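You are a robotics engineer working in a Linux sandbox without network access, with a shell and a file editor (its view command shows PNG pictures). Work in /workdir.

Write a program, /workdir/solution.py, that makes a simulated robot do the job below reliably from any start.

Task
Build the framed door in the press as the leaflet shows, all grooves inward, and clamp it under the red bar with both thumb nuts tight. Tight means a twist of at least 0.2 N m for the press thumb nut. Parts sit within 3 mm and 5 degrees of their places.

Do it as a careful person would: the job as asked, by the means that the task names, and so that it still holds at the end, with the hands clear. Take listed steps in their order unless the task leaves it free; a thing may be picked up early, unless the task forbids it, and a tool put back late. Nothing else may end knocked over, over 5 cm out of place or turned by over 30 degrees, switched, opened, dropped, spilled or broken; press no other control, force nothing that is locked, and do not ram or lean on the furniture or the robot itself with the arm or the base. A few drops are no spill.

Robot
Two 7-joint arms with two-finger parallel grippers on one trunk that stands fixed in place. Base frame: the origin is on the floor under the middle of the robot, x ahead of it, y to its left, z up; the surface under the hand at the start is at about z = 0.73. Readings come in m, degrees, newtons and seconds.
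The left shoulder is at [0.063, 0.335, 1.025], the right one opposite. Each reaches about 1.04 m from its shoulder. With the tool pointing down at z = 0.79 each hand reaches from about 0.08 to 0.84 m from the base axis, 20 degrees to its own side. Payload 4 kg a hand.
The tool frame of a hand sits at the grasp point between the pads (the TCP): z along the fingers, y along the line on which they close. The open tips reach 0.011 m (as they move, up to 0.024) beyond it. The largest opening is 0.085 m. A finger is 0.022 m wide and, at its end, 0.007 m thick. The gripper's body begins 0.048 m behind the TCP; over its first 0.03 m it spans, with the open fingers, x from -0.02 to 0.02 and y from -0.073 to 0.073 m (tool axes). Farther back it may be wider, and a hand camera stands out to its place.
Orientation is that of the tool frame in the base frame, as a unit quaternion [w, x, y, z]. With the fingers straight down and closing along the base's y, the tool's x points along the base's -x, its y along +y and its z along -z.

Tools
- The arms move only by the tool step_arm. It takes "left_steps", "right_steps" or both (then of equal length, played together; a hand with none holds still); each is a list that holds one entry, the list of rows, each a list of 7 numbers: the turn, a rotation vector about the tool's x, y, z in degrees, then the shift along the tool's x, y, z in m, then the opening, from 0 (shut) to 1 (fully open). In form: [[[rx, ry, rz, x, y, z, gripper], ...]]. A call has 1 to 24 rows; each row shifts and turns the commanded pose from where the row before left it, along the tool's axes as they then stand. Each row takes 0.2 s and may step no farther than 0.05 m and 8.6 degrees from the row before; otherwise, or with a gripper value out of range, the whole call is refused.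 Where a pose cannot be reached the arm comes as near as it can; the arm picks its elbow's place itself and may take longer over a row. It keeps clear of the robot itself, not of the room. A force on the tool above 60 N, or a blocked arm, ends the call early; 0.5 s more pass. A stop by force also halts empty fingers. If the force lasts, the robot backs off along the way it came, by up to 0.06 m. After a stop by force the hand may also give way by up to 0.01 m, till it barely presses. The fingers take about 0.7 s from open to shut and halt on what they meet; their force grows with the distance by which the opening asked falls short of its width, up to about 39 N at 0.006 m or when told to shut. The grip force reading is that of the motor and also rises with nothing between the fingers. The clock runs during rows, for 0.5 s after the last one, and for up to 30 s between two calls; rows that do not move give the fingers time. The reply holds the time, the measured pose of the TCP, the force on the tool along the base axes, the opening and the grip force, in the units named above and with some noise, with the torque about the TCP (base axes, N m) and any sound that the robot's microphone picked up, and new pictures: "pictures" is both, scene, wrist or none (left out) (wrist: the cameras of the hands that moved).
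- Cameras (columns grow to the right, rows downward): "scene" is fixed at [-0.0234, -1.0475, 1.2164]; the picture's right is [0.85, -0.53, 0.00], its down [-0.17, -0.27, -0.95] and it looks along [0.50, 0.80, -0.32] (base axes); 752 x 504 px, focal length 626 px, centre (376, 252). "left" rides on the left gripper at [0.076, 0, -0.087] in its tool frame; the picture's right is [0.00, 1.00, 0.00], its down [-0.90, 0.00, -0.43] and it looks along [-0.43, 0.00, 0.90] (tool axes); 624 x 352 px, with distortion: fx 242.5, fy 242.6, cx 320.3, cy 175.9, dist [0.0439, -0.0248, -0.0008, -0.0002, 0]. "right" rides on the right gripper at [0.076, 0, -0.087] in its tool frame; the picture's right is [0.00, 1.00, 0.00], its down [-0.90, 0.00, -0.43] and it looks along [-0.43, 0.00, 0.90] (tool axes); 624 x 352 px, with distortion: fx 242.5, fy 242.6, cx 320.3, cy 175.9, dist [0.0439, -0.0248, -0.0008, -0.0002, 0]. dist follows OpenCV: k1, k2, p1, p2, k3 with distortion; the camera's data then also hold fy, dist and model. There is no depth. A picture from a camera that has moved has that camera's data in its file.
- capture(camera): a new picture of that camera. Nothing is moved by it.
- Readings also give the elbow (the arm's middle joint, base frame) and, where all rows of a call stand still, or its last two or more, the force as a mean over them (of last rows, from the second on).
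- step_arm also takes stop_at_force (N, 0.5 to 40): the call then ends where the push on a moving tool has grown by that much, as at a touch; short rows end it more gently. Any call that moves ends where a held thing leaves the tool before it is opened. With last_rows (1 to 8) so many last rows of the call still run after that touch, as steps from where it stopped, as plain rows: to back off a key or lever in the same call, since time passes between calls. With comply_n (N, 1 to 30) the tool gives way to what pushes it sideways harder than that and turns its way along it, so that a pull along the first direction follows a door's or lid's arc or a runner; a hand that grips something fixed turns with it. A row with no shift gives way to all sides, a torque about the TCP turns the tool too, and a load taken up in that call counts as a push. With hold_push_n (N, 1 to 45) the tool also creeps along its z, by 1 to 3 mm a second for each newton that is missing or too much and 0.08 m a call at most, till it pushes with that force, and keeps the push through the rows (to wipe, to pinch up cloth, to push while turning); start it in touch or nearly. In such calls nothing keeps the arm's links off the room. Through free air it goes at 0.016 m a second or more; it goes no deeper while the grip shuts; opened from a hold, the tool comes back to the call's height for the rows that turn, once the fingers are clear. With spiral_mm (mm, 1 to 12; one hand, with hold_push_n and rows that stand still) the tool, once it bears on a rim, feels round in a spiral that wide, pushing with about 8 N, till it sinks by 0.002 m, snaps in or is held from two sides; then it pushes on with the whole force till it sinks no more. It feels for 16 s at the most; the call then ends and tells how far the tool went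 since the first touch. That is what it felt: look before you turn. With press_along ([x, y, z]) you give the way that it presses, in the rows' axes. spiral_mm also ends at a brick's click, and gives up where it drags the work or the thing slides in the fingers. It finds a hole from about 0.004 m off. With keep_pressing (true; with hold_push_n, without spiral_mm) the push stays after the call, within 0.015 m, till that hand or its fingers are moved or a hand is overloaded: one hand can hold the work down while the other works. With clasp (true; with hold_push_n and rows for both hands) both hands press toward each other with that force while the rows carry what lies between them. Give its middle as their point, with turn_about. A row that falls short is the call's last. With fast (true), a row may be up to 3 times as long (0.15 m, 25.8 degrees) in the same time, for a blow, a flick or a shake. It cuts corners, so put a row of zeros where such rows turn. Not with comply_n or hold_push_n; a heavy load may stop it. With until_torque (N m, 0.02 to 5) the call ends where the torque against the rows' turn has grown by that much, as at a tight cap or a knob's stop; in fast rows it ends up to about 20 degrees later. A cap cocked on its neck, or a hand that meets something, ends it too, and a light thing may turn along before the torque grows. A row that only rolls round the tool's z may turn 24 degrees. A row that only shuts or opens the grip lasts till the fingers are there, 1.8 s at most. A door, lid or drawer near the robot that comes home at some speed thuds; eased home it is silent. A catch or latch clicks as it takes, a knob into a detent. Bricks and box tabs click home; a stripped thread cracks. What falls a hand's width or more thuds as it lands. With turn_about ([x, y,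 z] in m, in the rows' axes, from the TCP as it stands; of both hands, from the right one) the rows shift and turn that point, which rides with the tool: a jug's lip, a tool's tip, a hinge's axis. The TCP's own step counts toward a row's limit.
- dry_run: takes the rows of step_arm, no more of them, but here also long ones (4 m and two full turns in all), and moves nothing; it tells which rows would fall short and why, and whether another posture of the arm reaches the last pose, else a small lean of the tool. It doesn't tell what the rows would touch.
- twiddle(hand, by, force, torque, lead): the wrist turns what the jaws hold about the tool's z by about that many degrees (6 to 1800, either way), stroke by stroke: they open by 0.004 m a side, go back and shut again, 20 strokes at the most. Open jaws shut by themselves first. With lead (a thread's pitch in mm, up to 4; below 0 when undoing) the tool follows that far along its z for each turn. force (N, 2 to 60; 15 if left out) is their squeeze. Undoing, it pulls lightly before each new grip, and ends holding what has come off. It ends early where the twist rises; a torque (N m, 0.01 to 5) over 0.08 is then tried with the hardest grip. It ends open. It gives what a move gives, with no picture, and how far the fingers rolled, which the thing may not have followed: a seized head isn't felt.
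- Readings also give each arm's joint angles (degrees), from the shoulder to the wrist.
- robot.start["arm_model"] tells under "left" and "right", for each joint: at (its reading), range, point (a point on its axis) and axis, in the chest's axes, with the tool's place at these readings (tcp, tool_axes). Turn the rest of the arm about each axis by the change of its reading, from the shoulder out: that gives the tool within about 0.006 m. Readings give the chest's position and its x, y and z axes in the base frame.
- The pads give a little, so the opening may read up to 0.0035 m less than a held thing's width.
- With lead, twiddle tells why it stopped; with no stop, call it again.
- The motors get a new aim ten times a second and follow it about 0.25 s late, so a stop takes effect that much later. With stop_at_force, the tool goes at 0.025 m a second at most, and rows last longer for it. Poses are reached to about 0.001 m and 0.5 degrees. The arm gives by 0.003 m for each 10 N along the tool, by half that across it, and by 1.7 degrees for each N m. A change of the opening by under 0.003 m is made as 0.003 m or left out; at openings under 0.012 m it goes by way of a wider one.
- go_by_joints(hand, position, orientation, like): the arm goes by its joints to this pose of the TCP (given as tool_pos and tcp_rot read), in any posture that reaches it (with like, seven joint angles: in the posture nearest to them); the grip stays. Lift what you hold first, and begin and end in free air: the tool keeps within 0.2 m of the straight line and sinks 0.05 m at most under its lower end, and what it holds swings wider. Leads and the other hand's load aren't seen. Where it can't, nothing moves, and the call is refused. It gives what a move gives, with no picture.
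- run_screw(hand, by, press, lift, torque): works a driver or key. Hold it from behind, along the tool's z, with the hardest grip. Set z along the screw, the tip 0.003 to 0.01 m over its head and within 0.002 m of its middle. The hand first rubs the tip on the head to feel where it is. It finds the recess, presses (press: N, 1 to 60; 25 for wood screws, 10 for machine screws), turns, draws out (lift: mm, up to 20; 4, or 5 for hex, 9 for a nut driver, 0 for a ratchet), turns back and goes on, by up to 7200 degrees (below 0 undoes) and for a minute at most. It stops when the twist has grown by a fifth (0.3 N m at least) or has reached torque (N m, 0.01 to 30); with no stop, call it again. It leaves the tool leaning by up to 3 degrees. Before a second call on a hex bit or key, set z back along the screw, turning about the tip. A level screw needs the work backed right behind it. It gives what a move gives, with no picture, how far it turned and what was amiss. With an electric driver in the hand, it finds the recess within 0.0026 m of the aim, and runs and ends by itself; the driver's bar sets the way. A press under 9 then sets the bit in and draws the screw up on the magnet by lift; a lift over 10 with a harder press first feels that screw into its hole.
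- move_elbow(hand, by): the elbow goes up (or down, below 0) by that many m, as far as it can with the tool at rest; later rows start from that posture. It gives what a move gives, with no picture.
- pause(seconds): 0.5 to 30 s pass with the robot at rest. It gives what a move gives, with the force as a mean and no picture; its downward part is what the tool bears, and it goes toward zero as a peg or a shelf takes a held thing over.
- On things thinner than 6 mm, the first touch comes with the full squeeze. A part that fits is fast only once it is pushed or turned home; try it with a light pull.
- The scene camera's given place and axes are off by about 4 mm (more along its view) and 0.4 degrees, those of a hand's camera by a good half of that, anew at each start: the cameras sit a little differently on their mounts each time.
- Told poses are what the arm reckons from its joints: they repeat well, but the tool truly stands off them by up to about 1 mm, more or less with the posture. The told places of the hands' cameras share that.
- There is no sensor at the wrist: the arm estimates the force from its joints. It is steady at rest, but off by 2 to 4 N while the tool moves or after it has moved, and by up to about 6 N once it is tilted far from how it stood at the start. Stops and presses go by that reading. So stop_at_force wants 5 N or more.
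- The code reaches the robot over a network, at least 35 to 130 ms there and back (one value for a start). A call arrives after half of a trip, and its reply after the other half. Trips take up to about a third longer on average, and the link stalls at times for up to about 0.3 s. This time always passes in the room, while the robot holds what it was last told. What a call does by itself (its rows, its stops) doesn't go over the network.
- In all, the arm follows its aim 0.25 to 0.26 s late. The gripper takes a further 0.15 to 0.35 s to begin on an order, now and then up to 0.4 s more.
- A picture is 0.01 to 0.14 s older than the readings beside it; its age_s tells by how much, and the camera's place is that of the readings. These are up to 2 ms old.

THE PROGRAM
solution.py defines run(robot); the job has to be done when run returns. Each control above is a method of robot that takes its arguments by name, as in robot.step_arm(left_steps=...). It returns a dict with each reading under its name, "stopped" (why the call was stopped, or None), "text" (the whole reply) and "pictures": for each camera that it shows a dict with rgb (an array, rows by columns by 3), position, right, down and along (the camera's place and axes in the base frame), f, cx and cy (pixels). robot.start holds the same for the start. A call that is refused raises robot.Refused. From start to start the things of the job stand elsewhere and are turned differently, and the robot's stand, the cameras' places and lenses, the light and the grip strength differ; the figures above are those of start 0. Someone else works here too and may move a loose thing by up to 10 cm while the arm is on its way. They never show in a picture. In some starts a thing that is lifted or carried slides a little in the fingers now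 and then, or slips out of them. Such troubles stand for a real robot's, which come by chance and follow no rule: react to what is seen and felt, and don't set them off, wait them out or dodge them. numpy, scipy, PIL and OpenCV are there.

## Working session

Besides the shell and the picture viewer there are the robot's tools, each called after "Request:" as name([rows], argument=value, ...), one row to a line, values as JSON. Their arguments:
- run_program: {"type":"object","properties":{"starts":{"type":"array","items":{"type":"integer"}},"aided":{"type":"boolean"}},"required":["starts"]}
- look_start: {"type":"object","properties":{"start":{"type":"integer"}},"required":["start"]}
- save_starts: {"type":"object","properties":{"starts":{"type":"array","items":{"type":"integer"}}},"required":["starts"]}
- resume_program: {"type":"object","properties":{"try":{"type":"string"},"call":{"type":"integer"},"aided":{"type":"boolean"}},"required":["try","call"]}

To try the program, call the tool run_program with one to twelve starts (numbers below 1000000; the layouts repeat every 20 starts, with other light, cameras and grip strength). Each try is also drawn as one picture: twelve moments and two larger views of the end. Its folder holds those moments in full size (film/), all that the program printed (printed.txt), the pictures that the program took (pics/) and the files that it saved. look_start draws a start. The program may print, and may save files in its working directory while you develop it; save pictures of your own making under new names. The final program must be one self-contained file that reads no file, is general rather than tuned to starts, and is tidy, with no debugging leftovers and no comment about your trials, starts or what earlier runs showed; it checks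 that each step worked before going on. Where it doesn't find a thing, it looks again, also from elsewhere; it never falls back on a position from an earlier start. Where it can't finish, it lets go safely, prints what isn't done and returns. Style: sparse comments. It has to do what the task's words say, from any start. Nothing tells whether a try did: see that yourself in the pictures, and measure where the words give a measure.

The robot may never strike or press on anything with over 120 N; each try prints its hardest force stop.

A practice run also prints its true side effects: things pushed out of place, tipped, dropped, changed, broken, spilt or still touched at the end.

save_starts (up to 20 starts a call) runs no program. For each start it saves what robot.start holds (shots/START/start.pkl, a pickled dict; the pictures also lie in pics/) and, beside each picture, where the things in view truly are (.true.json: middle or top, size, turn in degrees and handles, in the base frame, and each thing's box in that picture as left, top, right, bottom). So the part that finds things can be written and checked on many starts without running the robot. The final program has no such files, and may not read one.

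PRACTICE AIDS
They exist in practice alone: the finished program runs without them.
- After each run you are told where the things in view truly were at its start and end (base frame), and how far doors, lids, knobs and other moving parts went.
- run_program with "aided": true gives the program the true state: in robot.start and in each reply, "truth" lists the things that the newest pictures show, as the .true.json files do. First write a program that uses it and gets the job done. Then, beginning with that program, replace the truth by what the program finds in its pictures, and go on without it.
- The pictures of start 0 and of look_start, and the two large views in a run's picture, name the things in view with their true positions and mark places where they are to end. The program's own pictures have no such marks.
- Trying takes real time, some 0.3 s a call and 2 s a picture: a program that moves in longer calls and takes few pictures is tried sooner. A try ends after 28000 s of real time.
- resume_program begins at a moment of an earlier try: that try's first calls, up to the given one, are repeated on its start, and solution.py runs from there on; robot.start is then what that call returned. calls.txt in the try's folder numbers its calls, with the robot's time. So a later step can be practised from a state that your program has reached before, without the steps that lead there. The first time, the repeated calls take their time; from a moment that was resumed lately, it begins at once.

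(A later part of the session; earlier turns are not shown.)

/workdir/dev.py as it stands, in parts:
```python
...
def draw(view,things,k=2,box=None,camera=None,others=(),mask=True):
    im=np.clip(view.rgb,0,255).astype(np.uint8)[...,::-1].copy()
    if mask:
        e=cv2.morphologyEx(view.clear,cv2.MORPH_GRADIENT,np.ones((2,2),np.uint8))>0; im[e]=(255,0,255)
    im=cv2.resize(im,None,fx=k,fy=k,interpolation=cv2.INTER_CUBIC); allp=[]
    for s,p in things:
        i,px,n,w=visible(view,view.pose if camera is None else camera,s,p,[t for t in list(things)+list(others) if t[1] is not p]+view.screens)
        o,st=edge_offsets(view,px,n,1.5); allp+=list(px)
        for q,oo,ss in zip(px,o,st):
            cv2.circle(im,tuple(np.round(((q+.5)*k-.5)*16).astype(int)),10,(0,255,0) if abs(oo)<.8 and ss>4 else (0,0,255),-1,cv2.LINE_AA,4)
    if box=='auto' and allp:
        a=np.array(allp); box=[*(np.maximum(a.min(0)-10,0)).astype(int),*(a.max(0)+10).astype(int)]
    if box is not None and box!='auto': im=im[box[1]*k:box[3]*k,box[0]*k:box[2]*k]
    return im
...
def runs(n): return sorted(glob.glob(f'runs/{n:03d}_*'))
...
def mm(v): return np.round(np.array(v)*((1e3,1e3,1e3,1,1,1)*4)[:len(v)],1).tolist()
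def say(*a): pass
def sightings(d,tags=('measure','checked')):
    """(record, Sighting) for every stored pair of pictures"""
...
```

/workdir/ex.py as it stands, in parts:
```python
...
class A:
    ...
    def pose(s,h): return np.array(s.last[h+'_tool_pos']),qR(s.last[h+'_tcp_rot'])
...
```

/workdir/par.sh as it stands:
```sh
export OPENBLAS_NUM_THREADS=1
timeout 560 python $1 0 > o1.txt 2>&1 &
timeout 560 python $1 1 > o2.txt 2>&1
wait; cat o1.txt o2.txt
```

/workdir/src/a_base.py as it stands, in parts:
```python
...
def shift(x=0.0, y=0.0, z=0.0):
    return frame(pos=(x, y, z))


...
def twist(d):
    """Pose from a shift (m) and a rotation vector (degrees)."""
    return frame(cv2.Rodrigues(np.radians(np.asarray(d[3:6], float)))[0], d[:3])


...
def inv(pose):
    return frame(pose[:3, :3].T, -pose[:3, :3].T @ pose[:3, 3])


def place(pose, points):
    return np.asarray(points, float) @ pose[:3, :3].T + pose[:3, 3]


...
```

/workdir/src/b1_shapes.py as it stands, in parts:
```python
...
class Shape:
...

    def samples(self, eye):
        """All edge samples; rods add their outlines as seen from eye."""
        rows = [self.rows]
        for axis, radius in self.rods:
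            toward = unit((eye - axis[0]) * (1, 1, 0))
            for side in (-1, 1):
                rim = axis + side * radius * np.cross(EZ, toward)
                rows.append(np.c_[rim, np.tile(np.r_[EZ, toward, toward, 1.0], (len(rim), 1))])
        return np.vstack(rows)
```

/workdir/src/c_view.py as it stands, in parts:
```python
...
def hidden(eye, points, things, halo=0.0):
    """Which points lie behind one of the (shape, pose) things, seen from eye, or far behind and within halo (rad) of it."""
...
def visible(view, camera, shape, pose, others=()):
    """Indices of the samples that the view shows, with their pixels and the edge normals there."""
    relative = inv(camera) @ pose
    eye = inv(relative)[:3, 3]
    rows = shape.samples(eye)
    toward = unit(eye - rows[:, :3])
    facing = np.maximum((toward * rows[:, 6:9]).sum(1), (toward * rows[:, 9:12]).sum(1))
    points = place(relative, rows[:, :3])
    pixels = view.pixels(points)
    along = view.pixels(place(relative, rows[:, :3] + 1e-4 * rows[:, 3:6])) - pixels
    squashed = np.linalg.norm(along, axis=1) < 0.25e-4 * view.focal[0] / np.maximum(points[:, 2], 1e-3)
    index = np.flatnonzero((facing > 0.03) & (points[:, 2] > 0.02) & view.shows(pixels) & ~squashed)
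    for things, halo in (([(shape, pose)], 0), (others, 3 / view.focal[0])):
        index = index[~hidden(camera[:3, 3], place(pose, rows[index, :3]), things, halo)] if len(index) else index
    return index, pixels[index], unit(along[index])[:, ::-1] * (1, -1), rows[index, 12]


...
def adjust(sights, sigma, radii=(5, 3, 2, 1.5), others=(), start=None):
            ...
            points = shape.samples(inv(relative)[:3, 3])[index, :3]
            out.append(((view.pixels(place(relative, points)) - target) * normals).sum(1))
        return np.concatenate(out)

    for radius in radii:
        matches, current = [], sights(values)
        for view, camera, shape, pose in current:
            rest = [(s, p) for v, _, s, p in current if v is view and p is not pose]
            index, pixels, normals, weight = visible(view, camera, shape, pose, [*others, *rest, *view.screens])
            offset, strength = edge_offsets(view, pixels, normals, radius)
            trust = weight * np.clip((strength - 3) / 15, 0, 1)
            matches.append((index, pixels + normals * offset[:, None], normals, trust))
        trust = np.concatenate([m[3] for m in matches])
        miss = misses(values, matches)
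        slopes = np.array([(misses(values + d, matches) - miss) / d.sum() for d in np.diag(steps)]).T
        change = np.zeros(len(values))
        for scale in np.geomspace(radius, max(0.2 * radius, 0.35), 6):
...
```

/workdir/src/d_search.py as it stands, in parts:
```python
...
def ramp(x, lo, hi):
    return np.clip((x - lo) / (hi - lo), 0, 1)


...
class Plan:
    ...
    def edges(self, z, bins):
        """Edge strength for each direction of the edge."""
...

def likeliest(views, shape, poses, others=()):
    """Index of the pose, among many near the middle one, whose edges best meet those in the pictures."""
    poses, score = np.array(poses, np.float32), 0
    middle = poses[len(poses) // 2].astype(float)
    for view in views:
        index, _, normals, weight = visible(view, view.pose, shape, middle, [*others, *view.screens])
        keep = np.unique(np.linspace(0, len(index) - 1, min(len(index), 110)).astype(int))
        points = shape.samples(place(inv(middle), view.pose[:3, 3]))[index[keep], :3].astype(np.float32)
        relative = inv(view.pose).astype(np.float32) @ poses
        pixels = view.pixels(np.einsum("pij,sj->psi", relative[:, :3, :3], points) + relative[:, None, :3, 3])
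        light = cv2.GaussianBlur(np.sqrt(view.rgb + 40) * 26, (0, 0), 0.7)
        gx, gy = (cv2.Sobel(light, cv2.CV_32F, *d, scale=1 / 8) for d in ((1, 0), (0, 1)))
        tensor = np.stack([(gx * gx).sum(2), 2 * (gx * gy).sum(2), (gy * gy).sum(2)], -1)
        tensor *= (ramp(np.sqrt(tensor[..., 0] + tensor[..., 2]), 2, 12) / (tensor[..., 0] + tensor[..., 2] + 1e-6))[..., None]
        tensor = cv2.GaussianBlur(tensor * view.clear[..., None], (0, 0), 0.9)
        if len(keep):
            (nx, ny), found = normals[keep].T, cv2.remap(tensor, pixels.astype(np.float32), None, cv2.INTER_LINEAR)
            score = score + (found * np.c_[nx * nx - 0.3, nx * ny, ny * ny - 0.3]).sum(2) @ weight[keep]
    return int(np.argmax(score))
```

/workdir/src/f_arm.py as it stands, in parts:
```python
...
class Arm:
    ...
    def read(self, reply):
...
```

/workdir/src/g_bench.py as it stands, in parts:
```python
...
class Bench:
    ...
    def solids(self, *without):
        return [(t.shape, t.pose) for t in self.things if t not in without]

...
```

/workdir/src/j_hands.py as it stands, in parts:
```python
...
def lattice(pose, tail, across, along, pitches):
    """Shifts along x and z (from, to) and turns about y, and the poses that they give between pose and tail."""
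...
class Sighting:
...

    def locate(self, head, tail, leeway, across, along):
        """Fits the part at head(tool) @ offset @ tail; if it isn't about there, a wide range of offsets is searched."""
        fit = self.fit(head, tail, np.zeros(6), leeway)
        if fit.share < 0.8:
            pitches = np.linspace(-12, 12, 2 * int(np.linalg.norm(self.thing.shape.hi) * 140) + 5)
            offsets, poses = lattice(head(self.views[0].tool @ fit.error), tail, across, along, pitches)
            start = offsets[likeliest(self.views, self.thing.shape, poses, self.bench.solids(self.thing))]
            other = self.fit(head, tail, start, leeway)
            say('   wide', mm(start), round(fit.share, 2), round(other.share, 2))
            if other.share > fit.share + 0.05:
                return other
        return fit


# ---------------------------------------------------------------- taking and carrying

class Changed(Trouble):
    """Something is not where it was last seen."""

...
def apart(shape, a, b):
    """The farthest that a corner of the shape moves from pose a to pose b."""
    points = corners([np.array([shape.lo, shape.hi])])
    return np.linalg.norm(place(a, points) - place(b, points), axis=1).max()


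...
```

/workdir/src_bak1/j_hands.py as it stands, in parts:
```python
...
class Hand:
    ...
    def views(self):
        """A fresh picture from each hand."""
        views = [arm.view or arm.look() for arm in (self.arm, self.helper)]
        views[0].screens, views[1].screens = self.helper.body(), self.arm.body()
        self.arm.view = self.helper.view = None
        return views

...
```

View /workdir/v/a.png

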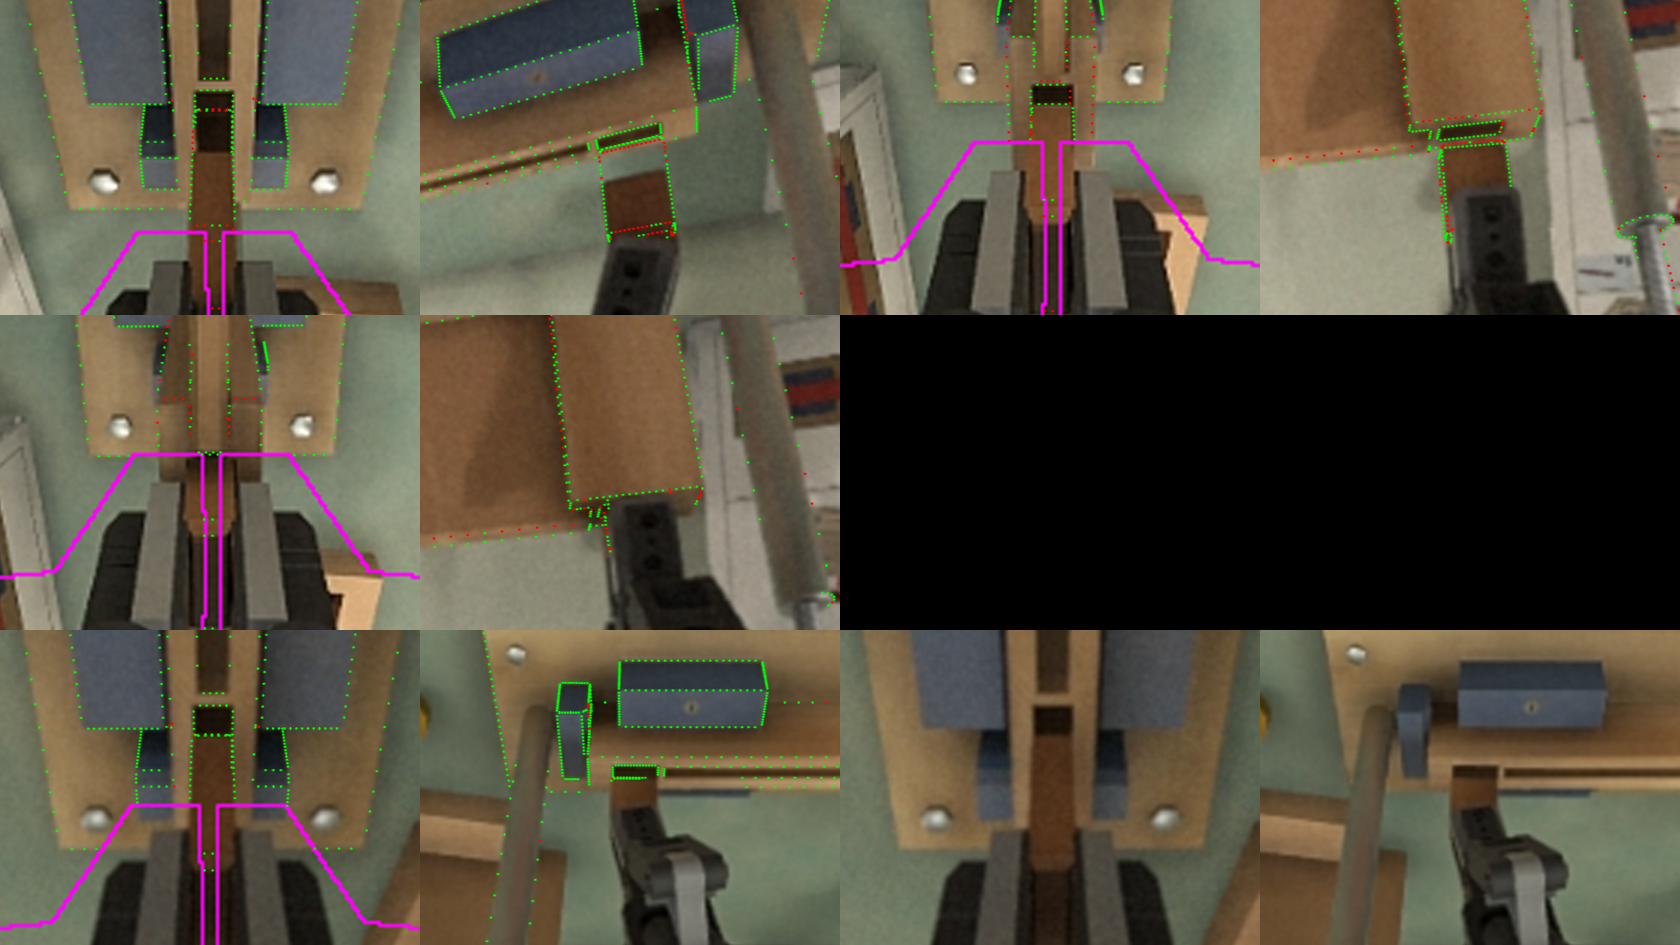

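```bash
cd /workdir && python - <<'E'
def sub(path,old,new,count=1):
    s=open(path).read(); assert old in s,(path,old[:60]); open(path,'w').write(s.replace(old,new,count))
sub('src/c_view.py','''    for things, halo in (([(shape, pose)], 0), (others, 3 / view.focal[0])):''','''    for things, halo in (([(shape, pose), *view.screens], 0), (others, 3 / view.focal[0])):''')
sub('src/c_view.py','''[*others, *rest, *view.screens])''','''[*others, *rest])''')
sub('dev.py','''if t[1] is not p]+view.screens)''','''if t[1] is not p])''')
s=open('src/d_search.py').read(); i=s.index('\n\ndef likeliest')
s=s[:i]+'''
def edge_tensor(view):
    """Per pixel, the squares and the product of the x and y parts of an edge's normal, scaled by its strength up to 1."""
    if "edges" not in view.tones:
        light = cv2.GaussianBlur(np.sqrt(view.rgb + 40) * 26, (0, 0), 0.7)
        gx, gy = (cv2.Sobel(light, cv2.CV_32F, *d, scale=1 / 8) for d in ((1, 0), (0, 1)))
        tensor = np.stack([(gx * gx).sum(2), 2 * (gx * gy).sum(2), (gy * gy).sum(2)], -1)
        power = tensor[..., :1] + tensor[..., 2:] + 1e-6
        view.tones["edges"] = cv2.GaussianBlur(tensor * ramp(np.sqrt(power), 2, 12) / power * view.clear[..., None], (0, 0), 0.9)
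    return view.tones["edges"]


def pose_scores(views, shape, poses, usual, others=()):
    """For poses near the usual one: how well the outline meets edges in the pictures while the flat faces meet none."""
    poses, score, total = np.array(poses, np.float32), np.zeros(len(poses)), 30
    for view in views:
        eye, relative = place(inv(usual), view.pose[:3, 3]), inv(view.pose).astype(np.float32) @ poses
        index, _, normals, weight = visible(view, view.pose, shape, usual, others)
        keep = np.unique(np.linspace(0, len(index) - 1, min(len(index), 110)).astype(int))
        (nx, ny), flat = normals[keep].T, shape.flat_points(eye, view.focal[0])
        flat = flat[~hidden(view.pose[:3, 3], place(usual, flat), [*others, *view.screens], 3 / view.focal[0])]
        points = np.r_[shape.samples(eye)[index[keep], :3], flat].astype(np.float32)
        weights = np.r_[np.c_[nx * nx - 0.3, nx * ny, ny * ny - 0.3] * weight[keep, None], np.tile([-FLAT, 0, -FLAT], (len(flat), 1))]
        if len(keep):
            pixels = view.pixels(np.einsum("pij,sj->psi", relative[:, :3, :3], points) + relative[:, None, :3, 3])
            score += (cv2.remap(edge_tensor(view), pixels.astype(np.float32), None, cv2.INTER_LINEAR) * weights).sum((1, 2))
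            total += len(keep)
    return score / total


FLAT = 1.0
'''
open('src/d_search.py','w').write(s)
sub('src/b1_shapes.py','''    def samples(self, eye):''','''    def flat_points(self, eye, focal):
        """Points of the broad face that eye sees, at least 3 pixels in from its edges."""
        if self.rods:
            return np.zeros((0, 3))
        distance = np.linalg.norm(eye)
        pixel = distance / focal / np.maximum(np.sqrt(1 - (eye / distance) ** 2), 0.1)
        half = self.hi - 0.002 - 3 * pixel
        if min(half[0], half[2]) < 0 or abs(eye[1]) < 0.3 * distance:
            return np.zeros((0, 3))
        return np.array(list(itertools.product(np.linspace(-1, 1, 5) * half[0], [np.sign(eye[1]) * self.hi[1]], np.linspace(-1, 1, 16) * half[2])))

    def samples(self, eye):''')
s=open('src/j_hands.py').read(); i=s.index('    def locate('); j=s.index('\n\n# ---------------------------------------------------------------- taking')
s=s[:i]+'''    def locate(self, head, tail, leeway, across, along):
        """Fits the part at head(tool) @ offset @ tail; unless it clearly is about there, a wide range of offsets is searched."""
        fit, shape, others = self.fit(head, tail, np.zeros(6), leeway), self.thing.shape, self.bench.solids(self.thing)
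        if fit.share < 0.87:
            anchor = head(self.views[0].tool @ fit.error)
            offsets, poses = lattice(anchor, tail, across, along, np.linspace(-12, 12, 2 * int(np.linalg.norm(shape.hi) * 140) + 5))
            far = np.linalg.norm(offsets * (1, 1, 1, 0, 0.0005, 0), axis=1)
            start = offsets[np.argmax(pose_scores(self.views, shape, poses, anchor @ tail, others) - PRIOR * far)]
            other = self.fit(head, tail, start, leeway)
            near, wide = pose_scores(self.views, shape, [fit.pose, other.pose], anchor @ tail, others)
            say('   wide', mm(start), round(fit.share, 2), round(other.share, 2), round(near, 3), round(wide, 3))
            if wide > near + EDGE:
                return other
        return fit


PRIOR, EDGE = 2.0, 0.02
'''+s[j:]
open('src/j_hands.py','w').write(s)
E
cat > t19.py <<'E'
exec(open('dev.py').read())
# in-hand search on stored sights with made-up slides
pads=shift(z=.012); L=[0.002, 0.0004, 0.002, 0.15, 2.0, 0.15]
FLAT,PRIOR,EDGE=map(float,os.environ.get('P','1,2,.02').split(','))
rng=np.random.default_rng(0); R={}; names=os.environ.get('N','tenon').split(',')
for d in (runs(20)+runs(17))[int(sys.argv[1])::2]:
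  for a,s in sightings(d,('measure',)):
    if a['name'] not in names or d.endswith('43') and a['call'] in range(245,400) or d.endswith('41') and a['call'] in(108,326): continue
    grip=a['grip']
    if d.endswith('43') and a['call']==241: grip=pads@shift(z=-.009)@inv(pads)@grip
    f=s.fit(lambda t:t@pads,inv(pads)@grip,np.zeros(6),L); true=f.pose; grip=inv(s.views[0].tool@f.error)@true
    if a['name']=='tenon' and (true[2,3]-.793)%.1<.02: continue
    out=[]; t=time.time()
    for k in range(6):
        z=[0,.25,.25,.6,1,1][k]; dd=np.array([rng.uniform(-.006,.006),0,rng.uniform(-.012,.002),0,rng.uniform(-10,10),0])*z
        g=pads@twist(dd)@inv(pads)@grip
        f=s.locate(lambda t:t@pads,inv(pads)@g,L,(-0.0098, 0.0098), (-0.0098, 0.0154)); out.append(round(1e3*apart(s.thing.shape,f.pose,true),1))
    R.setdefault(a['name'],[]).append(out)
    if max(out)>2.5 and 'V' in os.environ: print(d[-2:],a['call'],a['name'],round((time.time()-t)/6,1),*out)
for n,r in R.items(): print(n,len(r),(np.array(r)>2.5).sum(0),(np.array(r)>1.5).sum(0))
E
V=1 bash par.sh t19.py; for p in 0,2,.02 2,2,.02 1,4,.02 1,1,.01; do echo $p; P=$p bash par.sh t19.py; done
```

```text
40 296 tenon 0.8 0.1 0.5 0.4 0.3 0.2 2.7
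43 72 tenon 0.3 0.0 0.1 0.0 0.1 0.1 10.4
43 83 tenon 0.3 0.1 0.3 9.6 0.8 14.5 14.4
43 105 tenon 0.6 0.0 0.1 0.1 0.2 0.5 2.6
43 221 tenon 0.8 9.3 11.5 16.8 1.5 13.9 15.6
43 241 tenon 0.9 0.2 0.5 0.3 1.0 0.4 7.6
22 73 tenon 0.6 9.6 9.7 0.1 0.3 1.4 0.2
tenon 15 [2 2 2 0 2 6] [2 2 2 0 4 6]
41 83 tenon 0.5 16.3 18.0 12.3 11.0 6.8 9.0
41 239 tenon 0.7 7.6 0.1 0.2 0.3 2.7 0.6
41 252 tenon 0.6 0.0 13.8 14.3 18.1 10.2 16.6
41 283 tenon 0.8 12.3 11.1 21.1 17.6 10.9 13.7
44 102 tenon 0.6 0.0 0.0 0.2 0.2 3.2 0.9
44 116 tenon 0.5 0.0 16.0 16.1 11.0 13.5 15.8
44 212 tenon 0.8 0.1 0.1 0.1 0.6 3.8 4.2
44 226 tenon 0.7 19.7 19.0 21.0 17.6 13.5 13.4
24 46 tenon 0.5 0.0 8.3 0.1 0.1 0.7 0.2
24 165 tenon 0.8 0.1 1.0 0.7 0.1 4.1 0.8
24 202 tenon 0.9 3.4 3.4 3.1 1.9 0.1 1.7
tenon 15 [5 7 6 5 9 6] [5 7 6 6 9 7]
0,2,.02
tenon 15 [3 2 5 4 4 8] [3 2 5 4 6 8]
tenon 15 [ 3  5  4  5 10  8] [ 3  5  4  6 10  8]
2,2,.02
tenon 15 [2 2 2 1 2 6] [2 2 2 1 4 6]
tenon 15 [5 7 7 6 9 7] [5 7 7 7 9 8]
1,4,.02
tenon 15 [2 2 1 0 2 6] [2 2 1 0 4 6]
tenon 15 [5 6 6 5 9 6] [5 6 6 6 9 7]
1,1,.01
tenon 15 [2 2 2 1 2 5] [2 2 2 1 3 5]
tenon 15 [6 7 7 6 9 6] [6 7 7 8 9 7]
```

```bash
cd /workdir && ls && wc -l src/*.py xlog.py
```

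```text
before.txt
build.py
dev.py
dev0.py
ex.py
fake.py
lg.py
mapd.py
nt.sh
o1.txt
o2.txt
p.out
par.sh
pics
press.pkl
runs
sheet.py
shots
solution.py
src
src_bak1
start0
sv.py
t1.py
t10.py
t11.py
t12.py
t13.py
t14.py
t15.py
t16.py
t17.py
t18.py
t19.py
t2.py
t20.py
t21.py
t3.py
t4.py
t5.py
t6.py
t7.py
t8.py
t9.py
v
x1.py
x2.py
x3.py
xlog.py
   87 src/a_base.py
   86 src/b1_shapes.py
  120 src/b2_parts.py
  173 src/c_view.py
  166 src/d_search.py
  164 src/e_space.py
  182 src/f_arm.py
  242 src/g_bench.py
  172 src/h_plan.py
   29 src/i_steps.py
  245 src/j_hands.py
  200 src/k_job.py
   61 xlog.py
 1927 total
```

```bash
cd /workdir && cat src/a_base.py src/b1_shapes.py src/b2_parts.py src/c_view.py
```

```text
"""Builds the framed door in the press and clamps it under the red bar."""
import heapq
import itertools

import cv2
import numpy as np
from scipy import ndimage
from scipy.sparse.csgraph import dijkstra
from scipy.spatial import cKDTree
from scipy.spatial.transform import Rotation

EX, EY, EZ = np.eye(3)
HANDS = ("left", "right")


class Trouble(Exception):
    """A step did not work."""


# ---------------------------------------------------------------- geometry

def frame(rot=np.eye(3), pos=(0, 0, 0)):
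    pose = np.eye(4)
    pose[:3, :3], pose[:3, 3] = rot, pos
    return pose


def shift(x=0.0, y=0.0, z=0.0):
    return frame(pos=(x, y, z))


def turn(axis, degrees):
    return frame(cv2.Rodrigues(np.radians(degrees) * np.asarray(axis, float))[0])


def level(x, y, z, yaw):
    return shift(x, y, z) @ turn(EZ, yaw)


def twist(d):
    """Pose from a shift (m) and a rotation vector (degrees)."""
    return frame(cv2.Rodrigues(np.radians(np.asarray(d[3:6], float)))[0], d[:3])


def untwist(pose):
    return np.r_[pose[:3, 3], np.degrees(Rotation.from_matrix(pose[:3, :3]).as_rotvec())]


def inv(pose):
    return frame(pose[:3, :3].T, -pose[:3, :3].T @ pose[:3, 3])


def place(pose, points):
    return np.asarray(points, float) @ pose[:3, :3].T + pose[:3, 3]


def moved(pose, by):
    return frame(pose[:3, :3], pose[:3, 3] + by)


def yaw_of(pose):
    return np.degrees(np.arctan2(pose[1, 0], pose[0, 0]))


def wrap(angle, period=360.0):
    return (angle + period / 2) % period - period / 2


def unit(v):
    return v / np.maximum(np.linalg.norm(v, axis=-1, keepdims=True), 1e-12)


def downward(pos, azimuth, lean=0.0):
    """Tool pose with the fingers down, the camera toward azimuth and the wrist leant toward the camera."""
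    (ca, cl), (sa, sl) = np.cos(np.radians([azimuth, lean])), np.sin(np.radians([azimuth, lean]))
    return frame([[ca * cl, sa, -ca * sl], [sa * cl, -ca, -sa * sl], [-sl, 0, -cl]], pos)


def blend(a, b, s):
    d = untwist(inv(a) @ b)
    return a @ twist(d * s)


def tip_reach(gap):
    """How far the finger tips reach beyond the TCP."""
    return np.sqrt(0.057 ** 2 - (gap / 2 - 0.005) ** 2) - 0.0327


# ---------------------------------------------------------------- shapes

class Shape:
    """A thing's edge samples (point, tangent, two face normals, weight), solid boxes and spots of its colour."""

    def __init__(self, tone=None):
        self.tone = tone
        self.rows, self.boxes, self.rods, self.spots = [], [], [], []

    def edge(self, a, b, n1, n2, weight=1.0):
        a, b = np.array(a, float), np.array(b, float)
        length = round(float(np.linalg.norm(b - a)), 3)
        count = int(np.clip(length / 0.0015, 3, 16 + length / 0.012))
        for s in np.linspace(0, 1, count + 2)[1:-1]:
            self.rows.append(np.r_[a + s * (b - a), unit(b - a), n1, n2, weight])

    def solid(self, lo, hi):
        self.boxes.append((np.array(lo, float), np.array(hi, float)))

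    def prism(self, outline, axis, lo, hi, soft=None):
        """Convex outline (anticlockwise about axis) drawn out along axis; edges at z = soft count little."""
        def point(uv, w):
            return np.roll([uv[0], uv[1], w], (axis + 1) % 3)

        def add(a, b, n1, n2):
            on_ground = soft is not None and max(a[2], b[2]) < soft + 1e-6
            self.edge(a, b, n1, n2, 0.3 if on_ground else 1.0)

        outline = np.array(outline, float)
        sides = unit(np.roll(outline, -1, 0) - outline)
        normals = [point((s[1], -s[0]), 0) for s in sides]
        for i, uv in enumerate(outline):
            following = outline[(i + 1) % len(outline)]
            add(point(uv, lo), point(uv, hi), normals[i - 1], normals[i])
            for w, sign in ((lo, -1), (hi, 1)):
                add(point(uv, w), point(following, w), normals[i], point((0, 0), sign))
        self.solid(point(outline.min(0), lo), point(outline.max(0), hi))

    def block(self, lo, hi, soft=None):
        self.prism([(lo[0], lo[1]), (hi[0], lo[1]), (hi[0], hi[1]), (lo[0], hi[1])], 2, lo[2], hi[2], soft)

    def chain(self, points, normal):
            self.edge(a, b, normal, normal)

    def opening(self, x0, x1, half, z, up=1):
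        self.chain([(x0, -half, z), (x1, -half, z), (x1, half, z), (x0, half, z), (x0, -half, z)], EZ * up)

    def ring(self, x, y, z, radius, up=1, convex=False, count=24):
        for a in np.linspace(0, 2 * np.pi, count, endpoint=False):
            out = np.array([np.cos(a), np.sin(a), 0])
            self.rows.append(np.r_[(x, y, z) + radius * out, np.cross(EZ, out), EZ * up,
                                   out if convex else EZ * up, 1.0])

    def rod(self, x, y, z0, z1, radius):
        self.rods.append((np.linspace((x, y, z0), (x, y, z1), 14)[1:-1], radius))
        self.solid((x - radius * 0.7, y - radius * 0.7, z0), (x + radius * 0.7, y + radius * 0.7, z1))

    def done(self):
        self.rows, self.spots = np.array(self.rows), np.array(self.spots, float)
        self.lo = np.min([b[0] for b in self.boxes], 0)
        self.hi = np.max([b[1] for b in self.boxes], 0)
        return self

    def flat_points(self, eye, focal):
        """Points of the broad face that eye sees, at least 3 pixels in from its edges."""
        if self.rods:
            return np.zeros((0, 3))
        distance = np.linalg.norm(eye)
        pixel = distance / focal / np.maximum(np.sqrt(1 - (eye / distance) ** 2), 0.1)
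        half = self.hi - 0.002 - 3 * pixel
        if min(half[0], half[2]) < 0 or abs(eye[1]) < 0.3 * distance:
            return np.zeros((0, 3))
        return np.array(list(itertools.product(np.linspace(-1, 1, 5) * half[0], [np.sign(eye[1]) * self.hi[1]], np.linspace(-1, 1, 16) * half[2])))

    def samples(self, eye):
        """All edge samples; rods add their outlines as seen from eye."""
        rows = [self.rows]
        for axis, radius in self.rods:
            toward = unit((eye - axis[0]) * (1, 1, 0))
            for side in (-1, 1):
                rim = axis + side * radius * np.cross(EZ, toward)
                rows.append(np.c_[rim, np.tile(np.r_[EZ, toward, toward, 1.0], (len(rim), 1))])
        return np.vstack(rows)


# Sizes in m. Each part's x runs along its length, y through its thickness.
BASE_H, GUIDE_H = 0.018, 0.0254
POST_U, POST_H, STUD_H = 0.178, 0.190, 0.228
STILE_H, RAIL_H, TENON_H, PANEL_H, BAR_H, NUT_H = 0.045, 0.1, 0.038, 0.114, 0.022, 0.018
MORTISE_U, RAIL_U, PANEL_SUNK = 0.127, 0.1275, 0.008
HOLDER_H, STAND_H, SLOT_FLOOR = 0.018, 0.024, 0.006


def press_shape():
    s = Shape("blue")
    s.block((-0.1997, -0.0497, -BASE_H), (0.1997, 0.0497, 0), soft=-BASE_H)
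    h = GUIDE_H
    for a in (-1, 1):
        for b in (-1, 1):
            outline = [(b * y, z) for y, z in ((0.0093, 0), (0.0321, 0), (0.0321, h), (0.0121, h), (0.0093, h - 0.003))]
            s.prism(outline[::b], 0, *sorted((a * 0.065, a * 0.135)), soft=0)
            s.spots += [(a * u, b * 0.022, h) for u in (0.072, 0.086, 0.114, 0.128)]
        outline = [(z, a * x) for x, z in ((0.1502, 0), (0.1653, 0), (0.1653, h), (0.1533, h), (0.1502, h - 0.003))]
        s.prism(outline[::-a], 1, -0.02, 0.02, soft=0)
        s.rod(a * POST_U, 0, 0.03, POST_H, 0.008)
        s.rod(a * POST_U, 0, POST_H, STUD_H - 0.004, 0.004)
        s.ring(a * POST_U, 0, POST_H, 0.008, convex=True)
    return s.done()


def box_shape(tone, length, width, height, counts):
    s = Shape(tone)
    half = np.array([length, width, height]) / 2
    s.block(-half, half, soft=-half[2])
    s.spots = list(itertools.product(*(np.linspace(-h, h, 2 * n + 1)[1::2] for h, n in zip(half, counts))))
    return s


def stile_shape(up):
    s = box_shape("wood", 0.3, 0.018, STILE_H, (12, 1, 2))
    for x0, x1, half in ((0.1159, 0.1381, 0.00415), (-0.1381, -0.1159, 0.00415), (-0.1129, 0.1129, 0.0033)):
        s.opening(x0, x1, half, up * STILE_H / 2, up)
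    return s.done()


def rail_shape():
    """The groove is on the +x side."""
    s = box_shape("wood", 0.045, 0.018, RAIL_H, (3, 1, 4))
    x, g = 0.0225, 0.0034
    s.rows = [r for r in s.rows if r[0] < x - 1e-6 or abs(r[1]) > g]
    for up in (-1, 1):
        z = up * RAIL_H / 2
        s.opening(-0.0106, 0.0116, 0.00415, z, up)
        s.chain([(x, -g, z), (x - 0.008, -g, z), (x - 0.008, g, z), (x, g, z)], EZ * up)
        s.edge((x, up * g, -RAIL_H / 2), (x, up * g, RAIL_H / 2), EX, EX)
    return s.done()


def tenon_shape():
    s = Shape("dark wood")
    half, cut, rise = np.array([0.011, 0.004, TENON_H / 2]), 0.0014, 0.0024
    corners = [np.array(c) for c in ((1, -1, 1), (1, 1, 1), (-1, 1, 1), (-1, -1, 1))]
    faces = [EX, EY, -EX, -EY]
    for i, up in itertools.product(range(4), (-1, 1)):
        ends = [corners[j % 4] * (1, 1, up) for j in (i, i + 1)]
        foot, top = [e * (half - (0, 0, rise)) for e in ends], [e * (half - (cut, cut, 0)) for e in ends]
        slope, before = (unit(faces[j] * rise + EZ * up * cut) for j in (i, i - 1))
        s.edge(*foot, faces[i], slope)
        s.edge(*top, slope, EZ * up)
        s.edge(foot[0], top[0], slope, before, 0.3)
        if up > 0:
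            s.edge(foot[0], foot[0] * (1, 1, -1), faces[i], faces[i - 1])
    s.solid(-half + (0, 0, rise), half - (0, 0, rise))
    s.solid(-half + (cut, cut, 0), half - (cut, cut, 0))
    s.spots = list(itertools.product((-0.007, 0, 0.007), [0], (-0.003, 0.007, 0.015)))
    return s.done()


def bar_shape():
    s = box_shape("red", 0.3955, 0.0296, BAR_H, (9, 2, 1))
    for a, up in itertools.product((-1, 1), (-1, 1)):
        s.ring(a * POST_U, 0, up * BAR_H / 2, 0.0049, up)
    return s.done()


def nut_shape():
    s = Shape("brass")
    for up in (-1, 1):
        s.ring(0, 0, up * NUT_H / 2, 0.0128, up, convex=True, count=36)
        s.ring(0, 0, up * NUT_H / 2, 0.00425, up)
    s.rod(0, 0, -NUT_H / 2, NUT_H / 2, 0.0128)
    s.spots = [(0.0085 * np.cos(a), 0.0085 * np.sin(a), NUT_H / 2) for a in np.arange(8) * np.pi / 4]
    done = s.done()
    done.lo, done.hi = -np.array([0.013, 0.013, NUT_H / 2]), np.array([0.013, 0.013, NUT_H / 2])
    return done


def holder_shape():
    """The block that the tenons stand in, with its two wide pockets on the +y side."""
    s = box_shape("wood", 0.2, 0.09, HOLDER_H, (6, 3, 1))
    for a in (-1, 1):
        x0, x1, y0, y1, z = a * 0.045 - 0.0235, a * 0.045 + 0.0235, 0.0135, 0.0335, HOLDER_H / 2
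        s.chain([(x0, y0, z), (x1, y0, z), (x1, y1, z), (x0, y1, z), (x0, y0, z)], EZ)
    return s.done()


def leaflet_shape():
    """The leaning board; its foot runs along x and it leans toward +y."""
    s = Shape("white")
    top = np.array([0, 0.09, 0.29])
    left, right = EX * -0.21, EX * 0.21
    s.chain([left, right, right + top, left + top, left], unit(np.cross(EX, top)))
    for k in np.arange(12) / 12:
        s.solid(left + top * k, right + top * (k + 1 / 12) + EY * 0.004)
    s.spots = [left * a + top * k for a in np.linspace(-0.95, 0.95, 10) for k in (0.02, 0.33)]
    return s.done()


LOWER_STILE, UPPER_STILE = stile_shape(1), stile_shape(-1)
PRESS, RAIL, TENON, BAR, NUT = press_shape(), rail_shape(), tenon_shape(), bar_shape(), nut_shape()
PANEL = box_shape("wood", 0.224, 0.006, PANEL_H, (9, 1, 4)).done()
STAND = box_shape("wood", 0.15, 0.07, STAND_H, (6, 2, 1)).done()
HOLDER, LEAFLET = holder_shape(), leaflet_shape()


# ---------------------------------------------------------------- pictures

MOUNT = frame(np.array([[0, -0.9026, -0.4305], [1, 0, 0], [0, -0.4305, 0.9026]]), (0.076, 0, -0.087))


class View:
    """A picture with its lens, the told camera pose and the pixels that the fingers hide."""

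    def __init__(self, name, picture, gap=None):
        self.name = name
        self.rgb = np.asarray(picture["rgb"], np.float32)
        self.height, self.width = self.rgb.shape[:2]
        u, _, vt = np.linalg.svd(np.c_[picture["right"], picture["down"], picture["along"]])
        self.told = frame(u @ vt, picture["position"])
        self.pose = self.told
        self.focal = np.array([picture["f"], picture.get("fy", picture["f"])], float)
        self.centre = np.array([picture["cx"], picture["cy"]], float) - 0.5
        self.dist = np.array(picture.get("dist", np.zeros(5)), float)
        self.cast, self.tones, self.screens = (0.0, 0.0), {}, []
        self.clear = np.ones((self.height, self.width), np.uint8)
        if gap is not None:
            self.mask_fingers(gap)

    def mask_fingers(self, gap):
        g, tip = gap / 2, tip_reach(gap)
        pad = [(x, g + y, tip + z) for x in (-0.012, 0.012)
               for y, z in ((-0.0005, 0.001), (0.008, 0.001), (0.018, -0.039), (-0.0005, -0.039))]
        link = [(x, y, z) for x in (-0.012, 0.019)
                for y, z in ((g + 0.003, tip - 0.038), (g + 0.034, tip - 0.043), (0.066, -0.066), (0.009, -0.075))]
        for side, points in itertools.product((-1, 1), (pad, link)):
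            outline = self.pixels(place(inv(MOUNT), np.array(points) * (1, side, 1)))
            cv2.fillConvexPoly(self.clear, cv2.convexHull(np.round(outline).astype(np.int32)), 0)
        self.clear[-14:] = 0
        self.clear = cv2.erode(self.clear, np.ones((7, 7), np.uint8))

    def pixels(self, points):
        """Pixels of points given in the camera's frame."""
        xy = points[..., :2] / np.maximum(points[..., 2:], 1e-3)
        x, y = xy[..., 0], xy[..., 1]
        k1, k2, p1, p2, k3 = self.dist
        r2 = np.minimum(x * x + y * y, 2.8)
        gain = 1 + r2 * (k1 + r2 * (k2 + r2 * k3))
        x, y = np.clip(x, -3, 3), np.clip(y, -3, 3)
        bent = np.stack([2 * p1 * x * y + p2 * (r2 + 2 * x * x), p1 * (r2 + 2 * y * y) + 2 * p2 * x * y], -1)
        return (xy * gain[..., None] + bent) * self.focal + self.centre

    def project(self, points):
        return self.pixels(place(inv(self.pose), points))

    def rays(self, pixels):
        pixels = np.asarray(pixels, float)
        ray = np.concatenate([(pixels - self.centre) / self.focal, np.ones(pixels.shape[:-1] + (1,))], -1)
        for _ in range(8):
            ray[..., :2] += (pixels - self.pixels(ray)) / self.focal
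        return ray @ self.pose[:3, :3].T

    def on_plane(self, pixels, z):
        ray, eye = self.rays(pixels), self.pose[:3, 3]
        return eye + ray * ((z - eye[2]) / np.minimum(ray[..., 2:], -1e-3))

    def shows(self, pixels, margin=4):
        u, v = np.round(pixels[..., 0]).astype(int), np.round(pixels[..., 1]).astype(int)
        inside = (u >= margin) & (u < self.width - margin) & (v >= margin) & (v < self.height - margin)
        return inside & (self.clear[np.clip(v, 0, self.height - 1), np.clip(u, 0, self.width - 1)] > 0)


def hidden(eye, points, things, halo=0.0):
    """Which points lie behind one of the (shape, pose) things, seen from eye, or far behind and within halo (rad) of it."""
    out = np.zeros(len(points), bool)
    for shape, pose in things:
        back = inv(pose)
        start = place(back, eye)
        way = place(back, points) - start
        way[np.abs(way) < 1e-9] = 1e-9
        length = np.linalg.norm(way, axis=1)
        for lo, hi in shape.boxes:
            wider = halo * np.linalg.norm(np.clip(start, lo, hi) - start)
            for more, behind in ((-0.0004, 0.003), (wider, 0.03))[:1 + (halo > 0)]:
                a, b = (lo - more - start) / way, (hi + more - start) / way
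                enter, leave = np.minimum(a, b).max(1), np.maximum(a, b).min(1)
                out |= (enter < leave) & (leave > 0) & ((1 - enter) * length > behind)
    return out


def visible(view, camera, shape, pose, others=()):
    """Indices of the samples that the view shows, with their pixels and the edge normals there."""
    relative = inv(camera) @ pose
    eye = inv(relative)[:3, 3]
    rows = shape.samples(eye)
    toward = unit(eye - rows[:, :3])
    facing = np.maximum((toward * rows[:, 6:9]).sum(1), (toward * rows[:, 9:12]).sum(1))
    points = place(relative, rows[:, :3])
    pixels = view.pixels(points)
    along = view.pixels(place(relative, rows[:, :3] + 1e-4 * rows[:, 3:6])) - pixels
    squashed = np.linalg.norm(along, axis=1) < 0.25e-4 * view.focal[0] / np.maximum(points[:, 2], 1e-3)
    index = np.flatnonzero((facing > 0.03) & (points[:, 2] > 0.02) & view.shows(pixels) & ~squashed)
    for things, halo in (([(shape, pose), *view.screens], 0), (others, 3 / view.focal[0])):
        index = index[~hidden(camera[:3, 3], place(pose, rows[index, :3]), things, halo)] if len(index) else index
    return index, pixels[index], unit(along[index])[:, ::-1] * (1, -1), rows[index, 12]


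def edge_profile(view, pixels, normals, radius):
    """Colour change per pixel across the edge, in half-pixel steps out to radius."""
    offsets = np.arange(-2 * int(radius + 2.5), 2 * int(radius + 2.5) + 1) / 2
    line = pixels[:, None] + normals[:, None] * offsets[:, None]
    along = (normals[:, ::-1] * (1, -1))[:, None]
    colours = sum(cv2.remap(view.rgb, (line + s * along).astype(np.float32), None, cv2.INTER_CUBIC,
                            borderMode=cv2.BORDER_REPLICATE) for s in (-0.8, 0, 0.8)) / 3
    slope = ndimage.gaussian_filter1d(np.sqrt(np.maximum(colours, 0) + 40) * 26, 1.1, axis=1, order=1) * 2
    return offsets, np.linalg.norm(slope, axis=2)


def edge_offsets(view, pixels, normals, radius):
    """Distance along each normal to the likeliest edge, and that edge's strength (0 where there is none)."""
    if not len(pixels):
        return np.zeros(0), np.zeros(0)
    offsets, strength = edge_profile(view, pixels, normals, radius)
    left, middle, right = strength[:, :-2], strength[:, 1:-1], strength[:, 2:]
    offsets = offsets[1:-1]
    peak = (middle >= left) & (middle > right) & (np.abs(offsets) <= radius)
    best = np.argmax(peak * np.sqrt(middle) * np.exp(-0.5 * (offsets / radius) ** 2 * 2), 1)
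    a, b, c, found = (m[np.arange(len(best)), best] for m in (left, middle, right, peak))
    return offsets[best] + 0.25 * (a - c) / np.minimum(a - 2 * b + c, -1e-6) * found, b * found


class Fit:
    """Result of adjust: the values, their scatter, and per sight the share of samples that lie on an edge."""

    def __init__(self, values, scatter, seen, matched):
        self.values, self.scatter = values, scatter
        self.seen, self.matched = np.array(seen), np.array(matched)
        self.share = self.matched.sum() / max(self.seen.sum(), 1)


def adjust(sights, sigma, radii=(5, 3, 2, 1.5), others=(), start=None):
    """Fits values so that model edges meet picture edges.

    sights(values) lists (view, camera pose, shape, pose); sigma is each value's leeway about zero.
    """
    sigma = np.asarray(sigma, float)
    values = np.zeros(len(sigma)) if start is None else np.array(start, float)
    steps = np.minimum(sigma, 1.0) * 1e-3

    def misses(x, matches):
        out = []
        for (view, camera, shape, pose), (index, target, normals, _) in zip(sights(x), matches):
            relative = inv(camera) @ pose
            points = shape.samples(inv(relative)[:3, 3])[index, :3]
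            out.append(((view.pixels(place(relative, points)) - target) * normals).sum(1))
        return np.concatenate(out)

    for radius in radii:
        matches, current = [], sights(values)
        for view, camera, shape, pose in current:
            rest = [(s, p) for v, _, s, p in current if v is view and p is not pose]
            index, pixels, normals, weight = visible(view, camera, shape, pose, [*others, *rest])
            offset, strength = edge_offsets(view, pixels, normals, radius)
            trust = weight * np.clip((strength - 3) / 15, 0, 1)
            matches.append((index, pixels + normals * offset[:, None], normals, trust))
        trust = np.concatenate([m[3] for m in matches])
        miss = misses(values, matches)
        slopes = np.array([(misses(values + d, matches) - miss) / d.sum() for d in np.diag(steps)]).T
        change = np.zeros(len(values))
        for scale in np.geomspace(radius, max(0.2 * radius, 0.35), 6):
            weight = trust / (1 + ((miss + slopes @ change) / scale) ** 2) ** 2 / 0.5 ** 2
            normal = slopes.T @ (slopes * weight[:, None]) + np.diag(sigma ** -2)
            change = -np.linalg.solve(normal, slopes.T @ (weight * miss) + values / sigma ** 2)
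        values = values + change
    good = np.split((np.abs(miss + slopes @ change) < 0.8) & (trust > 0.03),
                    np.cumsum([len(m[0]) for m in matches])[:-1])
    return Fit(values, np.sqrt(np.diag(np.linalg.inv(normal))), [len(g) for g in good], [g.sum() for g in good])
```

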